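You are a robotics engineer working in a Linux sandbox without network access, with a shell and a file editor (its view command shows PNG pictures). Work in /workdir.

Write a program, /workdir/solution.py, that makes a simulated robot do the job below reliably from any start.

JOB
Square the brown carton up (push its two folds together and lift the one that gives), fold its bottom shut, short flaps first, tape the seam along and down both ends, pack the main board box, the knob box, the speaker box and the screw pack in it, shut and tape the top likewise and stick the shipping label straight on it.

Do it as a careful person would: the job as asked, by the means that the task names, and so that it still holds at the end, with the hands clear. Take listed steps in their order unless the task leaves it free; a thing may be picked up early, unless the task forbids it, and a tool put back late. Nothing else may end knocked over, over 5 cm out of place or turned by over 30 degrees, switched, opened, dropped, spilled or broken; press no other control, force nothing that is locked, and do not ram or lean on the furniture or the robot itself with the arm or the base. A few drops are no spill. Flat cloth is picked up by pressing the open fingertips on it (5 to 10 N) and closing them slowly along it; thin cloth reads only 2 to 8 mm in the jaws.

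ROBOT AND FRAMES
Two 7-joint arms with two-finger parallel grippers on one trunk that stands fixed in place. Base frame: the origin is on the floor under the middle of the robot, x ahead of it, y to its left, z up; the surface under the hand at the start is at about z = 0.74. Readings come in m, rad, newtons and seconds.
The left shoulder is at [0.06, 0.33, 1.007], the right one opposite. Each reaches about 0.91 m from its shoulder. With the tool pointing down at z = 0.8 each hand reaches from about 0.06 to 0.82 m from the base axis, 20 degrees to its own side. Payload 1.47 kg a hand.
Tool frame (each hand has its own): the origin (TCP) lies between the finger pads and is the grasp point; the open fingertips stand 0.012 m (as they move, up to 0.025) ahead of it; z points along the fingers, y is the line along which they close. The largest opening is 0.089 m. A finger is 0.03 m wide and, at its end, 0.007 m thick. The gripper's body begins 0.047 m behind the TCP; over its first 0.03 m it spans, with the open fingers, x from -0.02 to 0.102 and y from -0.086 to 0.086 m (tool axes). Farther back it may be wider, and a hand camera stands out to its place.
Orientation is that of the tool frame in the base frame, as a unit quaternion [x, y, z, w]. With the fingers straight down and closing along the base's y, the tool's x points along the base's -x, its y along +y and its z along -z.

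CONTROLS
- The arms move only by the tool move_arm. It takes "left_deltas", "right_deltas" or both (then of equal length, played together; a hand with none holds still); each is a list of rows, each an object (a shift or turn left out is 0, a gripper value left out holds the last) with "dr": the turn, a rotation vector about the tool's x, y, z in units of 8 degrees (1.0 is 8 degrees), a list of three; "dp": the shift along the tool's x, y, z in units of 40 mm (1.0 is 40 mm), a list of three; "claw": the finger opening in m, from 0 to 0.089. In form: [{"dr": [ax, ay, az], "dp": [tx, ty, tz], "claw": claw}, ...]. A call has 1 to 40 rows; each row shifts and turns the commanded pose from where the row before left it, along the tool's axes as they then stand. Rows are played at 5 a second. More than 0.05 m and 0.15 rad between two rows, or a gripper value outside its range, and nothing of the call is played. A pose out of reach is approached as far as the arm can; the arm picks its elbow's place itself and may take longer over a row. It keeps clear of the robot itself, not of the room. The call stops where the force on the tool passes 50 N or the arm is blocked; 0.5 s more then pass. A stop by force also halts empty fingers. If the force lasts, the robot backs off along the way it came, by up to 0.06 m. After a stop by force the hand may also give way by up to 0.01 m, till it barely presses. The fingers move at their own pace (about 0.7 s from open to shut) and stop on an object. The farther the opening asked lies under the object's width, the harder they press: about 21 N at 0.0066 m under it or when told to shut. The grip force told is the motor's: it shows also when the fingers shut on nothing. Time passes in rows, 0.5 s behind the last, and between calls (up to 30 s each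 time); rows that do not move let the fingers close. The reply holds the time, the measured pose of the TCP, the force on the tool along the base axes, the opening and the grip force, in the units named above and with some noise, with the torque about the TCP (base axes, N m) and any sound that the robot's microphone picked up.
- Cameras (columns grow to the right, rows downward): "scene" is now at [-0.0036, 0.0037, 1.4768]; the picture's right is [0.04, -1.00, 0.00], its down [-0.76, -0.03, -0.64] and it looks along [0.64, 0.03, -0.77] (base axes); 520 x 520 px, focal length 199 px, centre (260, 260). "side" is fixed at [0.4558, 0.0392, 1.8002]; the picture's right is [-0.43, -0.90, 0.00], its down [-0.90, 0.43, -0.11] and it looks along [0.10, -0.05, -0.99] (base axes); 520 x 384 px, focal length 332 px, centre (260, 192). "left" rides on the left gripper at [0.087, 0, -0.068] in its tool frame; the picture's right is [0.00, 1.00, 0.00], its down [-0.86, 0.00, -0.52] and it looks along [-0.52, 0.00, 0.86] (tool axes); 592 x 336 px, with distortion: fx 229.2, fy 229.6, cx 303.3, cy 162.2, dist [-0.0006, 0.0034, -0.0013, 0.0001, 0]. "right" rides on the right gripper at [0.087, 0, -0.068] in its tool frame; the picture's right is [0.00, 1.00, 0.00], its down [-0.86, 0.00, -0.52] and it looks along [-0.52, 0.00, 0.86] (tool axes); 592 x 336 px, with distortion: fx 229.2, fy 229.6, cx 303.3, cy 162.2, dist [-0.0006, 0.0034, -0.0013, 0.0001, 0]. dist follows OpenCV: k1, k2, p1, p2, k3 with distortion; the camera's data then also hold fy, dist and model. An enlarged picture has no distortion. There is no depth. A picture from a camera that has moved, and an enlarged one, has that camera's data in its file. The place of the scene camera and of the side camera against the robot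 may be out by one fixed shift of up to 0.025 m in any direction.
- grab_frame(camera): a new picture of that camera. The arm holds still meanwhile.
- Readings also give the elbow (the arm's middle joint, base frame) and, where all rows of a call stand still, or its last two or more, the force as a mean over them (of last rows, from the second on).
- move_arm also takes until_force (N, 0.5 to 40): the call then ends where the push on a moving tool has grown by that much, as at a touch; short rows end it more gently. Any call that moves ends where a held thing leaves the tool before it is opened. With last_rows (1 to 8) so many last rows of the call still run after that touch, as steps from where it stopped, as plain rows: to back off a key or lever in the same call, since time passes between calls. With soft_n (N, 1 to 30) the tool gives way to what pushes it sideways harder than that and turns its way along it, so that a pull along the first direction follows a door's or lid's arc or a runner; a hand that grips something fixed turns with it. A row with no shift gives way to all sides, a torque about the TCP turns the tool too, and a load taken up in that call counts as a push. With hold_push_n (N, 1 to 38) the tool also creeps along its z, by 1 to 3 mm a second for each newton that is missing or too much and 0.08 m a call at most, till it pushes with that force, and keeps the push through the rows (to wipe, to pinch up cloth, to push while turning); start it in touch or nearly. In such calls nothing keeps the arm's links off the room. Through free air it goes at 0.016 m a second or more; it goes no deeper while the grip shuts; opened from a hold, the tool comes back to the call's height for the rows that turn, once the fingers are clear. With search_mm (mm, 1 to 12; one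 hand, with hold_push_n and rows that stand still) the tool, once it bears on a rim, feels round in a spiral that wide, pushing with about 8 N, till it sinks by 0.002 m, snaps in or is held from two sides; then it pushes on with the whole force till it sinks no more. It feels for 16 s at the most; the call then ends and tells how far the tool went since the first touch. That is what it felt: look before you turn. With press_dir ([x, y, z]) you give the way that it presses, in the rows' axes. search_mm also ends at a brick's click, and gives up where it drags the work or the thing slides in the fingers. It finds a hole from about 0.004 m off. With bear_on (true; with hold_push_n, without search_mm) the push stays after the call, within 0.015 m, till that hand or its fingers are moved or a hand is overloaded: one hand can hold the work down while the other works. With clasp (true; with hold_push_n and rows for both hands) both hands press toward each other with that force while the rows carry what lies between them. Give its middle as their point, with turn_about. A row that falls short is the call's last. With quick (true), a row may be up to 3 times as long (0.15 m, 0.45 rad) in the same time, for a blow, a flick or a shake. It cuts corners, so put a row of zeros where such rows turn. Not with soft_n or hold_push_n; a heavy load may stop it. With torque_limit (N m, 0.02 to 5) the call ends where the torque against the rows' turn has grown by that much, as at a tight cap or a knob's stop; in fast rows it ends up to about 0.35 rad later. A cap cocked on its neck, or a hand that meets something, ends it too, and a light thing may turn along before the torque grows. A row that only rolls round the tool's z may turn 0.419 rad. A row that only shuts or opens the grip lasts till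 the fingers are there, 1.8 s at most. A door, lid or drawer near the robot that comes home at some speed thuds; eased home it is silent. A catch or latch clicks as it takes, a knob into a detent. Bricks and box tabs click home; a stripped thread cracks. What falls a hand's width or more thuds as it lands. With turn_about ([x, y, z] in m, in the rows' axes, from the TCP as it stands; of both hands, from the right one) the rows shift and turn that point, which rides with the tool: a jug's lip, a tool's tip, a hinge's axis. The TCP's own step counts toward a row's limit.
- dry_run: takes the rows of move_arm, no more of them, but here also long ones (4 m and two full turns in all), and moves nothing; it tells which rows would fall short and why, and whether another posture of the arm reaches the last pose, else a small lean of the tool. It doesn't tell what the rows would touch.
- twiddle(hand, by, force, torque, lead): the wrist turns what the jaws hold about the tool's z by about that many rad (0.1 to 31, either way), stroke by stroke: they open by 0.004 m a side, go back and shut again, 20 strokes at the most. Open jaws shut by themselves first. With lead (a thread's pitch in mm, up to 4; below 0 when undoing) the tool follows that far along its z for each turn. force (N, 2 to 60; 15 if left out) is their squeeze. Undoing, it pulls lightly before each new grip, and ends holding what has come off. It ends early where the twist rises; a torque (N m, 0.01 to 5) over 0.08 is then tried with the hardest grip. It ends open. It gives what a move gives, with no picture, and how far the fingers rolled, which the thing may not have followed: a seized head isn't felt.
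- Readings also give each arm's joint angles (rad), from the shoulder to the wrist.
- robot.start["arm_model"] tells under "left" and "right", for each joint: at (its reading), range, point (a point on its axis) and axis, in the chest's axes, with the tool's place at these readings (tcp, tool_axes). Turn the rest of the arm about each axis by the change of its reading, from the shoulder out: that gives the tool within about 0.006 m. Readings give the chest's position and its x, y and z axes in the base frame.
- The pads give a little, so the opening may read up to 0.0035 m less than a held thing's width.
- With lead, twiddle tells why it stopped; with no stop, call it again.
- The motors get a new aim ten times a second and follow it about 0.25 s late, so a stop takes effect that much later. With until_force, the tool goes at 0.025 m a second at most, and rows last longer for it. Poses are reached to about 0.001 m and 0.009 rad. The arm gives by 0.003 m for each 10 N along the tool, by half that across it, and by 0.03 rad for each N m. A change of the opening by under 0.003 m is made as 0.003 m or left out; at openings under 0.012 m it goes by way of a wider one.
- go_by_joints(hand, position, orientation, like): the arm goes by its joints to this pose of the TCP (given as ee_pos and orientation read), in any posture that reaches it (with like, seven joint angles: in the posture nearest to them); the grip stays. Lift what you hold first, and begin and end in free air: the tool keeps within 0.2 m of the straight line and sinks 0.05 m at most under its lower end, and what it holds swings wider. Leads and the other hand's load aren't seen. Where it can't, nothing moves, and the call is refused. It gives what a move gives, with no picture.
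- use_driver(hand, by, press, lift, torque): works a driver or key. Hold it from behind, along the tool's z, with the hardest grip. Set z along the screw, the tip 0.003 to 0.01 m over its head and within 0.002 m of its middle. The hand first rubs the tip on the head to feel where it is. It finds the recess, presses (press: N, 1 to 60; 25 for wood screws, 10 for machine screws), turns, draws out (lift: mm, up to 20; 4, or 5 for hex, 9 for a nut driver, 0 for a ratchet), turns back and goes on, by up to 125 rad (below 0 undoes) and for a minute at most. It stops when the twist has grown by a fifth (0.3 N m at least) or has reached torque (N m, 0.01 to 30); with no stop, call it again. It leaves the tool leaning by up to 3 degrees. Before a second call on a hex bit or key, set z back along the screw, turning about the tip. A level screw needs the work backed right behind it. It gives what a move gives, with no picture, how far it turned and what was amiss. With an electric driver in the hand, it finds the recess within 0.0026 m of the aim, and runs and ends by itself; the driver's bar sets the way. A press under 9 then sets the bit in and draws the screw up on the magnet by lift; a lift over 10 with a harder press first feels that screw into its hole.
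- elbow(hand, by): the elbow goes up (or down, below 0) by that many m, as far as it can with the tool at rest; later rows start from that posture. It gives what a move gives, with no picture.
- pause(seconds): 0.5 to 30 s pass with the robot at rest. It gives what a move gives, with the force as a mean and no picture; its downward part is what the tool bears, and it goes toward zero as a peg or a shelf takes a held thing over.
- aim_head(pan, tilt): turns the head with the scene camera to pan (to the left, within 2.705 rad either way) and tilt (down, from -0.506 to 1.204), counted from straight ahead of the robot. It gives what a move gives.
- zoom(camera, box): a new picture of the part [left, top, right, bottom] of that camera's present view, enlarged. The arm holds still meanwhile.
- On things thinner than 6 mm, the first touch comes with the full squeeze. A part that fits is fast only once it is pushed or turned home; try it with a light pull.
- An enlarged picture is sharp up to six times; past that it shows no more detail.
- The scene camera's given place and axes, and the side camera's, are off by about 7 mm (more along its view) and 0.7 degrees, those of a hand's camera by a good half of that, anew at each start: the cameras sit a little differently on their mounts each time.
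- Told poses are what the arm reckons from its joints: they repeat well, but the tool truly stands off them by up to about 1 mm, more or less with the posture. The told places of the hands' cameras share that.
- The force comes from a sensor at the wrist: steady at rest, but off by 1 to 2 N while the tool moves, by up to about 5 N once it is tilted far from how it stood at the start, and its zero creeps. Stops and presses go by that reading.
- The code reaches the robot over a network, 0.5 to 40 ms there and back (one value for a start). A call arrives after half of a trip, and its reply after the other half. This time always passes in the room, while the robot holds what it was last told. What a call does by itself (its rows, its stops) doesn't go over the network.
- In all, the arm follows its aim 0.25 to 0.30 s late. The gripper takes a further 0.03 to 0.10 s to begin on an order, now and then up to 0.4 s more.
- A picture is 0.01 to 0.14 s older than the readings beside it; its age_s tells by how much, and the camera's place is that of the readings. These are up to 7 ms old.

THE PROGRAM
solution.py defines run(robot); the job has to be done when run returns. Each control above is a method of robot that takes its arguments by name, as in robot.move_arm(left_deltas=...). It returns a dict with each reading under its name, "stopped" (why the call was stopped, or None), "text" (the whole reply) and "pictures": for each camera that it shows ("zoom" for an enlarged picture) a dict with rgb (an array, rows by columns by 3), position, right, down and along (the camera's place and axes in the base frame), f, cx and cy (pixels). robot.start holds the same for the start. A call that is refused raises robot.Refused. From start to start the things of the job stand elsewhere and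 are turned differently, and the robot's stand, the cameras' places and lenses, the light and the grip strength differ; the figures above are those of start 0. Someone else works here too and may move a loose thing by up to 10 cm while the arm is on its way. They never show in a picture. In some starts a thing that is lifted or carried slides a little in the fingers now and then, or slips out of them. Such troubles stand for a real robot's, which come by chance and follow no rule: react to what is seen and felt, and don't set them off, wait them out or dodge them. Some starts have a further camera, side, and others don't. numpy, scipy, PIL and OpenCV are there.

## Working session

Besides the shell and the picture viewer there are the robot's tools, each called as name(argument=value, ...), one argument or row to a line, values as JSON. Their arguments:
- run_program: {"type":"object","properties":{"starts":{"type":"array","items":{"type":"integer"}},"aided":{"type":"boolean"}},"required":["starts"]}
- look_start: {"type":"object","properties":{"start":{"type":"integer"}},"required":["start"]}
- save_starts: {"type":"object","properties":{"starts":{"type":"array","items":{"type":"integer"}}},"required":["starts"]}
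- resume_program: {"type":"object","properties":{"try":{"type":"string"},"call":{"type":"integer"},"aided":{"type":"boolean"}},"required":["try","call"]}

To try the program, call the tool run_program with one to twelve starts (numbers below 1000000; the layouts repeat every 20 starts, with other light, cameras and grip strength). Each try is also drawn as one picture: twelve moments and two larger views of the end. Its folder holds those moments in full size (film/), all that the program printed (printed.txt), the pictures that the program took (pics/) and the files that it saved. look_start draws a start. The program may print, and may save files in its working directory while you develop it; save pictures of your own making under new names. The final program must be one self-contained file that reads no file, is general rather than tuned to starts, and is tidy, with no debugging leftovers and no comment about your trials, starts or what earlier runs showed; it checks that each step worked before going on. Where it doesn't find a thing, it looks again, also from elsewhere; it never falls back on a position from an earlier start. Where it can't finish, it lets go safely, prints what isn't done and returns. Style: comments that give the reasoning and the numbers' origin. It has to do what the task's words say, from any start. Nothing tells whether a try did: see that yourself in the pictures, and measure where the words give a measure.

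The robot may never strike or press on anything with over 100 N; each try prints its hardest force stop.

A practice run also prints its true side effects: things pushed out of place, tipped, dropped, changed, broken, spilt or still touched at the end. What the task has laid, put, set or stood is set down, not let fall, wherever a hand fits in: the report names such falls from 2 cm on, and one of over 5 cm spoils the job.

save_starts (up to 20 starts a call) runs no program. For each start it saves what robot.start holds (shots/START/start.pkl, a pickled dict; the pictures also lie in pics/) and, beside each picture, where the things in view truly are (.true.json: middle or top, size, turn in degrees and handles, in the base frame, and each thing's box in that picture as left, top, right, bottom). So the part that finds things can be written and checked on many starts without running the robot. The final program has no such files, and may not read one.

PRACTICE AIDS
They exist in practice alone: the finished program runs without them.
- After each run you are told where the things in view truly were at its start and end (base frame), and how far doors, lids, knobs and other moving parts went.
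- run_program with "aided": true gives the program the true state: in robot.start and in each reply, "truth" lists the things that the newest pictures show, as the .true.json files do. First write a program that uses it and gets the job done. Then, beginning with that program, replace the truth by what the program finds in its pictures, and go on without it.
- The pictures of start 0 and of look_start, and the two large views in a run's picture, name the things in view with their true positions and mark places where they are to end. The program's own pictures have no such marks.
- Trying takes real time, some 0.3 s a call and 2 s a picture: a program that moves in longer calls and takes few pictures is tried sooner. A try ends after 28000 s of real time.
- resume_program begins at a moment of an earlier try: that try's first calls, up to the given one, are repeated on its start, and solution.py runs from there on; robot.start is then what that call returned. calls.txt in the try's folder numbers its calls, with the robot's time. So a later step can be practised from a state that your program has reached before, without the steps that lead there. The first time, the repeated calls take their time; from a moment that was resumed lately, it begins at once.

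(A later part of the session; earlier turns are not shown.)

```bash
cd /workdir; ls; ls src; wc -l src/p[1-6].py
```

```text
dev
layouts.txt
pics
runs
shots
solution.py
src
start0
c1.py
c2.py
devlog.py
dv.sh
dx.sh
ed.py
jl.py
k5.py
k6.py
layouts.pkl
mk.sh
mock.py
p1.py
p2.py
p2_v2.py
p3.py
p4.py
p5.py
p5_v1.py
p5_v2.py
p5_v3.py
p6.py
rp.sh
sh.py
sm.sh
t1.py
t2.py
v1.py
v10.py
v2.py
v3.py
v4.py
v5.py
v6.py
v7.py
v8.py
v9.py
vload.py
x1.py
x2.py
x3.py
  156 src/p1.py
  293 src/p2.py
  282 src/p3.py
  160 src/p4.py
  834 src/p5.py
   18 src/p6.py
 1743 total
```

```bash
cd /workdir/src; cat p1.py p2.py
```

```text
"""Squares a flat carton up, shuts and tapes its bottom, packs it, shuts and tapes its top and labels it.

Lengths are in m, angles in degrees (joints in rad), forces in N. Places are in the base frame.
"""
import math
import re
from contextlib import suppress
from typing import NamedTuple

import cv2
import numpy as np
from scipy.optimize import least_squares
from scipy.spatial.transform import Rotation

X, Y, Z = np.eye(3)
TABLE = 0.74
HANDS = ('left', 'right')
SIDE = {'left': 1, 'right': -1}


class Stuck(Exception):
    """A step did not work."""


def expect(condition, trouble):
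    if not condition:
        raise Stuck(trouble)


# ---------------------------------------------------------------- geometry

def vec(*values):
    return np.array(values, float)


def unit(v):
    return v / np.linalg.norm(v)


def cs(angle):
    return math.cos(math.radians(angle)), math.sin(math.radians(angle))


def rot(axis, angle):
    return Rotation.from_rotvec(unit(axis) * math.radians(angle)).as_matrix()


def heading(yaw):
    return vec(*cs(yaw), 0)


def wrapped(angle, period=360):
    return (angle + period / 2) % period - period / 2


def frame(z, x):
    """Tool axes with the fingers along z and the camera's side as near to x as can be."""
    z = unit(z)
    x = unit(x - z * (z @ x))
    return np.column_stack([x, np.cross(z, x), z])


def leaning(side, angle, x):
    """Tool axes that point down, with the wrist leant over toward side."""
    c, s = cs(angle)
    return frame(-Z * c - side * s, x)


def block(xs, ys, zs):
    return np.array([(x, y, z) for x in xs for y in ys for z in zs], float)


class Pose(NamedTuple):
    p: np.ndarray
    R: np.ndarray

    def shifted(self, by):
        return Pose(self.p + by, self.R)

    def raised(self, dz):
        return self.shifted(Z * dz)

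    def carries(self, points):
        return self.p + np.asarray(points) @ self.R.T

    def backed(self, by):
        return self.shifted(-by * self.R[:, 2])

    def then(self, local):
        return Pose(self.carries(local.p), self.R @ local.R)

    def inverse(self):
        return Pose(-self.p @ self.R, self.R.T)


def placing(local, point, R):
    """The pose with axes R that brings the tool's point local to point."""
    return Pose(point - R @ vec(*local), R)


def rows_between(a, b, step, turn):
    angle = np.linalg.norm(Rotation.from_matrix(a.R.T @ b.R).as_rotvec())
    return max(1, math.ceil(np.linalg.norm(b.p - a.p) / step), math.ceil(angle / turn))


def line(a, b, n):
    turn = Rotation.from_matrix(a.R.T @ b.R).as_rotvec()
    return [Pose(a.p + (b.p - a.p) * t, a.R @ Rotation.from_rotvec(turn * t).as_matrix())
            for t in np.arange(1, n + 1) / n]


def subdivided(poses):
    return poses[:1] + [p for a, b in zip(poses, poses[1:]) for p in line(a, b, rows_between(a, b, 0.04, 0.15))]


class Spot(NamedTuple):
    """Where a thing stands on the table and how it is turned."""
    x: float
    y: float
    yaw: float

    @property
    def pose(self):
        return Pose(vec(self.x, self.y, TABLE), rot(Z, self.yaw))

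    def gap(self, other):
        return math.hypot(self.x - other.x, self.y - other.y)

    def matches(self, other, distance, angle, period=360):
        return self.gap(other) < distance and abs(wrapped(self.yaw - other.yaw, period)) < angle


class Solid(NamedTuple):
    """An upright box on the table that the arms keep clear of."""
    spot: Spot
    size: tuple

    def distance(self, points):
        p, R = self.spot.pose
        local = (points - p) @ R
        over = np.stack([abs(local[..., 0]) - self.size[0] / 2, abs(local[..., 1]) - self.size[1] / 2,
                         local[..., 2] - self.size[2]], -1)
        return np.linalg.norm(np.maximum(over, 0), axis=-1) + np.minimum(over.max(-1), 0)


def clearance(points, solids):
    """How far each point is from the nearest of the solids and the table."""
    return np.min([points[..., 2] - TABLE] + [s.distance(points) for s in solids], 0)


def gap(outline, poses, solids):
    """How near an outline comes to the solids on its way through the poses."""
    points = np.vstack([pose.carries(outline) for pose in subdivided(list(poses))])
    return min([s.distance(points).min() for s in solids], default=1)


# ---------------------------------------------------------------- arms

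def fingertip(opening):
    """How far the fingertips stand ahead of the TCP; they swing forward as they close."""
    return float(np.interp(opening, (0, 0.03, 0.06, 0.089), (0.0243, 0.025, 0.021, 0.012)))


TIP = fingertip(0)


def hand_outline(opening):
    """Points on the outside of a hand, in its tool frame: fingers, knuckles, body, plug and camera."""
    tip, finger, knuckle = fingertip(opening), opening / 2 + 0.007, 0.05 + 0.4 * opening
    return np.vstack([block((-0.015, 0, 0.015), (-finger, finger), (tip, tip - 0.015)),
                      block((-0.015, 0.015), (-finger - 0.006, finger + 0.006), (tip - 0.03,)),
                      block((-0.018, 0.018), (-knuckle, knuckle), (tip - 0.045, tip - 0.07)),
                      block((-0.036, 0, 0.036), (-0.05, 0, 0.05), (-0.045, -0.1, -0.15)),
                      block((-0.058,), (-0.02, 0.02), (-0.075, -0.115)),
                      block((0.07, 0.098), (-0.013, 0.013), (-0.0615,)),
                      block((0.111,), (-0.013, 0.013), (-0.083,))])


# The room that the points along an arm should have, from the upper arm to the wrist.
BERTH = vec(*[0.1] * 8, 0.085, 0.05)


class Arm:
    """The kinematics of one arm. Every method works on a batch of postures."""

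    def __init__(self, model, chest):
        self.at = np.array(model['at'])
        self.low, self.high = np.array(model['range']).T
        self.points = chest.carries(model['point'])
        self.axes = np.array([chest.R @ unit(vec(*a)) for a in model['axis']])
        self.tcp = chest.carries(model['tcp'])
        self.tool = chest.R @ Rotation.from_matrix(np.array(model['tool_axes']).T).as_matrix()
        self.crossers = [np.cross(np.eye(3), a) for a in self.axes]
        self.side = np.sign(self.points[0, 1])

    def forward(self, q):
        R, t = np.tile(np.eye(3), (len(q), 1, 1)), np.zeros((len(q), 3))
        points, axes = np.empty((len(q), 7, 3)), np.empty((len(q), 7, 3))
        for i, turn in enumerate((q - self.at).T[..., None, None]):
            points[:, i], axes[:, i] = R @ self.points[i] + t, R @ self.axes[i]
            K = self.crossers[i]
            R = R @ (np.eye(3) + np.sin(turn) * K + (1 - np.cos(turn)) * (K @ K))
            t = points[:, i] - R @ self.points[i]
        return R @ self.tcp + t, R @ self.tool, points, axes

    def step(self, q, pose, damping=1e-5):
        """One least-motion step toward pose; a radian counts as 0.3 m."""
        p, R, points, axes = self.forward(q)
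        error = np.hstack([pose.p - p, 0.3 * Rotation.from_matrix(pose.R @ R.transpose(0, 2, 1)).as_rotvec()])
        Jt = np.concatenate([np.cross(axes, p[:, None] - points), 0.3 * axes], 2)
        JJt = Jt.transpose(0, 2, 1) @ Jt
        dq = (Jt @ np.linalg.solve(JJt + damping * np.eye(6), error[..., None]))[..., 0]
        q = q + dq * np.minimum(1, 0.4 / (abs(dq).max(1, keepdims=True) + 1e-9))
        return q, np.linalg.norm(error, axis=1), JJt

    def pull(self, point, radius):
        """The level shift that brings a point within radius of the shoulder."""
        way = (point - self.points[1]) * (1, 1, 0)
        return -unit(way) * max(np.linalg.norm(way) - radius, 0)

    def postures(self, pose, count=200):
        """Postures with the elbow up that reach pose, from seeds spread over the joints' middle ranges."""
        spread = np.random.default_rng(0).uniform(-1, 1, (count, 7))
        q = vec(0, 0, 0, 1.7, 0, 1.0, 0) + spread * vec(1.3, 1.0, 1.3, 0.7, 1.8, 1.5, 2.8)
        for _ in range(30):
            q, error, _ = self.step(q, pose, 1e-4)
            q = np.clip(q, self.low, self.high)
        return q[error < 0.002]

    def links(self, q):
        """Points along the links' axes, from the upper arm to the gripper's body."""
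        p, R, points, _ = self.forward(q)
        knots = np.stack([points[:, i] for i in (0, 2, 3, 4, 6)] + [p - 0.1 * R[:, :, 2]], 1)
        shares = ((0, .35), (0, .7), (1, 0), (2, 0), (2, .2), (2, .4), (2, .6), (2, .8), (3, 0), (3, .5), (4, 0), (4, 1))
        return np.stack([knots[:, i] * (1 - t) + knots[:, i + 1] * t for i, t in shares], 1)

    def strain(self, q, path, solids, other):
        """Tracks path as the controller does and scores the worst moment: under 1 is easy, over 4 will fail."""
        worst = np.zeros(len(q))
        for pose in path:
            for _ in range(3):
                q, error, JJt = self.step(q, pose)
            links = self.links(q)
            agility = np.sqrt(np.maximum(np.linalg.eigvalsh(JJt)[:, 0], 0))
            shortfalls = (
                (10, 0.35 - np.minimum(q - self.low, self.high - q).min(1)),                  # joint limits
                (40, 0.06 - agility),                                                         # singular postures
                (300, error - 0.002),                                                         # reach
                (30, 0.2 - np.linalg.norm(links[..., :2], axis=2).min(1)),                    # the trunk
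                (30, 0.98 - links[:, 2:5, 2].min(1)),                                         # a hanging elbow
                (60, (BERTH - clearance(links[:, :-2], solids)).max(1)),                      # the room
                (30, 0.2 - np.linalg.norm(links[:, :, None] - other, axis=3).min((1, 2))),    # the other arm
                (1.5, 1.3 - links[:, 3, 2]), (2, 0.33 - links[:, 3, 1] * self.side))          # elbow high and outside
            worst = np.maximum(worst, sum(weight * np.maximum(lack, 0) for weight, lack in shortfalls))
        return worst


# Here the hands hide nothing on the table from the head, and every joint is near its middle.
PARK = {'left': Pose(vec(0.36, 0.48, 1.1), frame(-Z, X)), 'right': Pose(vec(0.36, -0.48, 1.1), frame(-Z, X))}


class Hold(NamedTuple):
    """What a hand holds. The grasp is the tool's pose in the thing's frame."""
    name: str
    grasp: Pose
    width: float
    corners: np.ndarray


class Bot:
    """Moves the hands by poses in the base frame."""

    def __init__(self, robot):
        self.robot, self.last = robot, robot.start
        chest = Pose(vec(*self.last['chest position']), np.array(self.last['chest axes'], float).T)
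        self.arms = {h: Arm(self.last['arm_model'][h], chest) for h in HANDS}
        self.solids = {}    # for each thing, the boxes that it fills
        self.held = {}      # by hand
        self.lost = {}      # for a thing that has slipped out, its pose at that moment
        self.heard = ''
        # Rows are relative to the commanded pose, which a pressing hand is not at, so it is kept here.
        self.aim = {h: self.pose(h) for h in HANDS}

    def pose(self, hand):
        return Pose(vec(*self.last[hand + '_ee_pos']), Rotation.from_quat(self.last[hand + '_orientation']).as_matrix())

    def force(self, hand):
        return vec(*self.last.get(hand + '_mean force', self.last[hand + '_contact_force']))

    def opening(self, hand):
        return self.last[hand + '_gripper_width']

    def joints(self, hand):
        return np.array([self.last[hand + '_joint angles']], float)

    def sync(self, *hands):
        for hand in hands:
            self.aim[hand] = self.pose(hand)

    def call(self, control, **arguments):
        reply = getattr(self.robot, control)(**arguments)
        self.heard += ' '.join(re.findall(r'heard:.*', reply['text']))
        if 'left_ee_pos' in reply:
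            self.last = reply
        for hand, hold in list(self.held.items()):
            if self.opening(hand) < hold.width - 0.006:
                self.lost[self.held.pop(hand).name] = self.pose(hand).then(hold.grasp.inverse())
                raise Stuck('the %s slipped out of the fingers' % hold.name)
        return reply

    def play(self, paths, claw=None, **options):
        """Plays up to 40 poses a hand in one call. Returns why it ended early, or None."""
        deltas = {}
        for hand, path in paths.items():
            opening = claw.get(hand) if isinstance(claw, dict) else claw
            deltas[hand + '_deltas'] = [
                {'dp': (a.R.T @ (b.p - a.p) / 0.04).tolist(),
                 'dr': (Rotation.from_matrix(a.R.T @ b.R).as_rotvec() / math.radians(8)).tolist(),
                 **({} if opening is None else {'claw': float(opening)})}
                for a, b in zip([self.aim[hand]] + path, path)]
            self.aim[hand] = path[-1]
        reply = self.call('move_arm', **deltas, **options)
        why = reply['stopped'] or next((t for t in reply['text'].split('\n') if 'out of reach' in t), None)
        if why or 'hold_push_n' in options:
            self.sync(*paths)
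        return why

    def rows(self, goals, step, turn):
        """Fills in the way from the present aims through the goals, in step for both hands."""
        paths = {h: [self.aim[h]] for h in goals}
        for poses in zip(*goals.values()):
            n = max(rows_between(paths[h][-1], pose, step, turn) for h, pose in zip(goals, poses))
            for hand, pose in zip(goals, poses):
                paths[hand] += line(paths[hand][-1], pose, n)
        return {h: path[1:] for h, path in paths.items()}

    def move(self, step=0.045, turn=0.14, rest=0, claw=None, **goals):
        """Moves left, right or both through a pose or a list of poses; rest adds still rows."""
        paths = self.rows({h: [g] if isinstance(g, Pose) else g for h, g in goals.items()}, step, turn)
        paths = {h: path + path[-1:] * rest for h, path in paths.items()}
        stops = 0
        while any(paths.values()):
            why = self.play({h: path[:40] for h, path in paths.items()}, claw)
            if not why:
                paths = {h: path[40:] for h, path in paths.items()}
                continue
            # Fingers that come off a thing they only pressed on end the call as a lost load does; the move goes on.
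            stops += 1
            if 'left the tool' not in why or stops > 3:
                raise Stuck('a move ended early: ' + why)
            row = re.search(r'row (\d+)', self.last['text'])
            paths = self.rows({h: path[int(row.group(1)) - 1 if row else 0:] for h, path in paths.items()}, 0.045, 0.14)

    def grip(self, hand, opening):
        self.play({hand: [self.aim[hand]] * 3}, opening)
        return self.opening(hand)

    def touch(self, hand, goal, force):
        """Moves slowly toward goal; tells whether something stopped the hand."""
        path = self.rows({hand: [goal]}, 0.004, 0.05)[hand]
        return any(self.play({hand: path[i:i + 40]}, until_force=force) for i in range(0, len(path), 40))

    def press(self, hand, force):
        """Presses straight down and keeps pressing while the other hand works."""
        self.play({hand: [self.aim[hand]] * 8}, hold_push_n=force, bear_on=True,
                  press_dir=(self.aim[hand].R.T @ -Z).tolist())

    def leave(self, **shifts):
        """Backs off from what the hands touch; once they are free, they are where they are aimed."""
        self.move(**{h: self.aim[h].shifted(by) for h, by in shifts.items()}, step=0.03)
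        self.sync(*shifts)

    def obstacles(self, *but):
        return [solid for name, solids in self.solids.items() if name not in but for solid in solids]

    def outline(self, hand):
        hold, own = self.held.get(hand), hand_outline(self.opening(hand))
        return np.vstack([own, hold.grasp.inverse().carries(hold.corners)]) if hold else own

    def is_clear(self, hand, poses):
        """Whether the hand passes everything by 2 cm, or at least by as much as at the way's ends."""
        other = HANDS[hand == 'left']
        points = np.array([pose.carries(self.outline(hand)) for pose in poses])
        theirs = self.pose(other).carries(self.outline(other))
        links = self.arms[other].links(self.joints(other))[0]
        gaps = np.min([clearance(points, self.obstacles()).min(1),
                       np.linalg.norm(points[:, :, None] - theirs, axis=3).min((1, 2)) - 0.02,
                       np.linalg.norm(points[:, :, None] - links, axis=3).min((1, 2)) - 0.06], 0)
        return gaps.min() > min(0.02, gaps[0] - 0.003, gaps[-1] - 0.003)

    def plan(self, hand, path):
        """The postures at the start of path, best first, with their strains."""
        arm, other = self.arms[hand], HANDS[hand == 'left']
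        starts = arm.postures(path[0])
        if not len(starts):
            return starts, np.array([np.inf])
        strains = arm.strain(starts, subdivided(path), self.obstacles(), self.arms[other].links(self.joints(other))[0])
        order = np.argsort(strains + 0.08 * abs(starts - self.joints(hand)).max(1))
        return starts[order], strains[order]

    def transit(self, hand, path):
        """Goes straight to the start of path if that leaves the arm fit for the rest, else by the joints."""
        arm, now, other = self.arms[hand], self.joints(hand), HANDS[hand == 'left']
        theirs = self.arms[other].links(self.joints(other))[0]
        starts, strains = self.plan(hand, path)
        expect(len(starts), 'the %s hand does not reach that far' % hand)
        straight = subdivided([self.pose(hand), path[0]])
        strain = arm.strain(now, straight[1:] + subdivided(path), self.obstacles(), theirs)[0]
        if strain < np.clip(strains[0] + 0.3, 2.2 * (hand in self.held), 4) and self.is_clear(hand, straight):
            self.move(**{hand: path[0]}, rest=1)
            self.sync(hand)    # a small error in the turn that the rows start from adds up over a long way
            return True
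        distinct = {tuple(q // 0.15): q for q in starts[strains < strains[0] + 0.6]}
        for q in list(distinct.values())[:25]:
            swing = now + (q - now) * np.linspace(0, 1, 25)[:, None]
            links = arm.links(swing)
            if (self.is_clear(hand, list(map(Pose, *arm.forward(swing)[:2])))
                    and (clearance(links[:, :-2], self.obstacles()) > 0.75 * BERTH).all()
                    and np.linalg.norm(links[:, :, None] - theirs, axis=3).min() > 0.14):
                try:
                    reply = self.call('go_by_joints', hand=hand, position=path[0].p.tolist(), like=q.tolist(),
                                      orientation=Rotation.from_matrix(path[0].R).as_quat().tolist())
                except self.robot.Refused:
                    continue
                self.sync(hand)
                if reply['stopped'] and 'left the tool' not in reply['stopped']:
                    raise Stuck('the %s arm was stopped: %s' % (hand, reply['stopped']))
                return True
        return False

    def reach(self, hand, *path):
        """Brings a free hand to the first pose, in a posture from which it can follow the others."""
        self.sync(hand)
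        path = list(path)
        if self.transit(hand, path):
            return
        for via in (self.pose(hand).raised(0.1), PARK[hand]):
            if self.transit(hand, [via]) and self.transit(hand, path):
                return
        if not self.transit(hand, [path[0].raised(0.1)] + path):
            raise Stuck('the %s hand finds no clear way' % hand)
        self.move(**{hand: path[0]})

    def park(self, *hands):
        for hand in hands:
            if rows_between(self.pose(hand), PARK[hand], 0.01, 0.05) > 1:
                self.reach(hand, PARK[hand])
```

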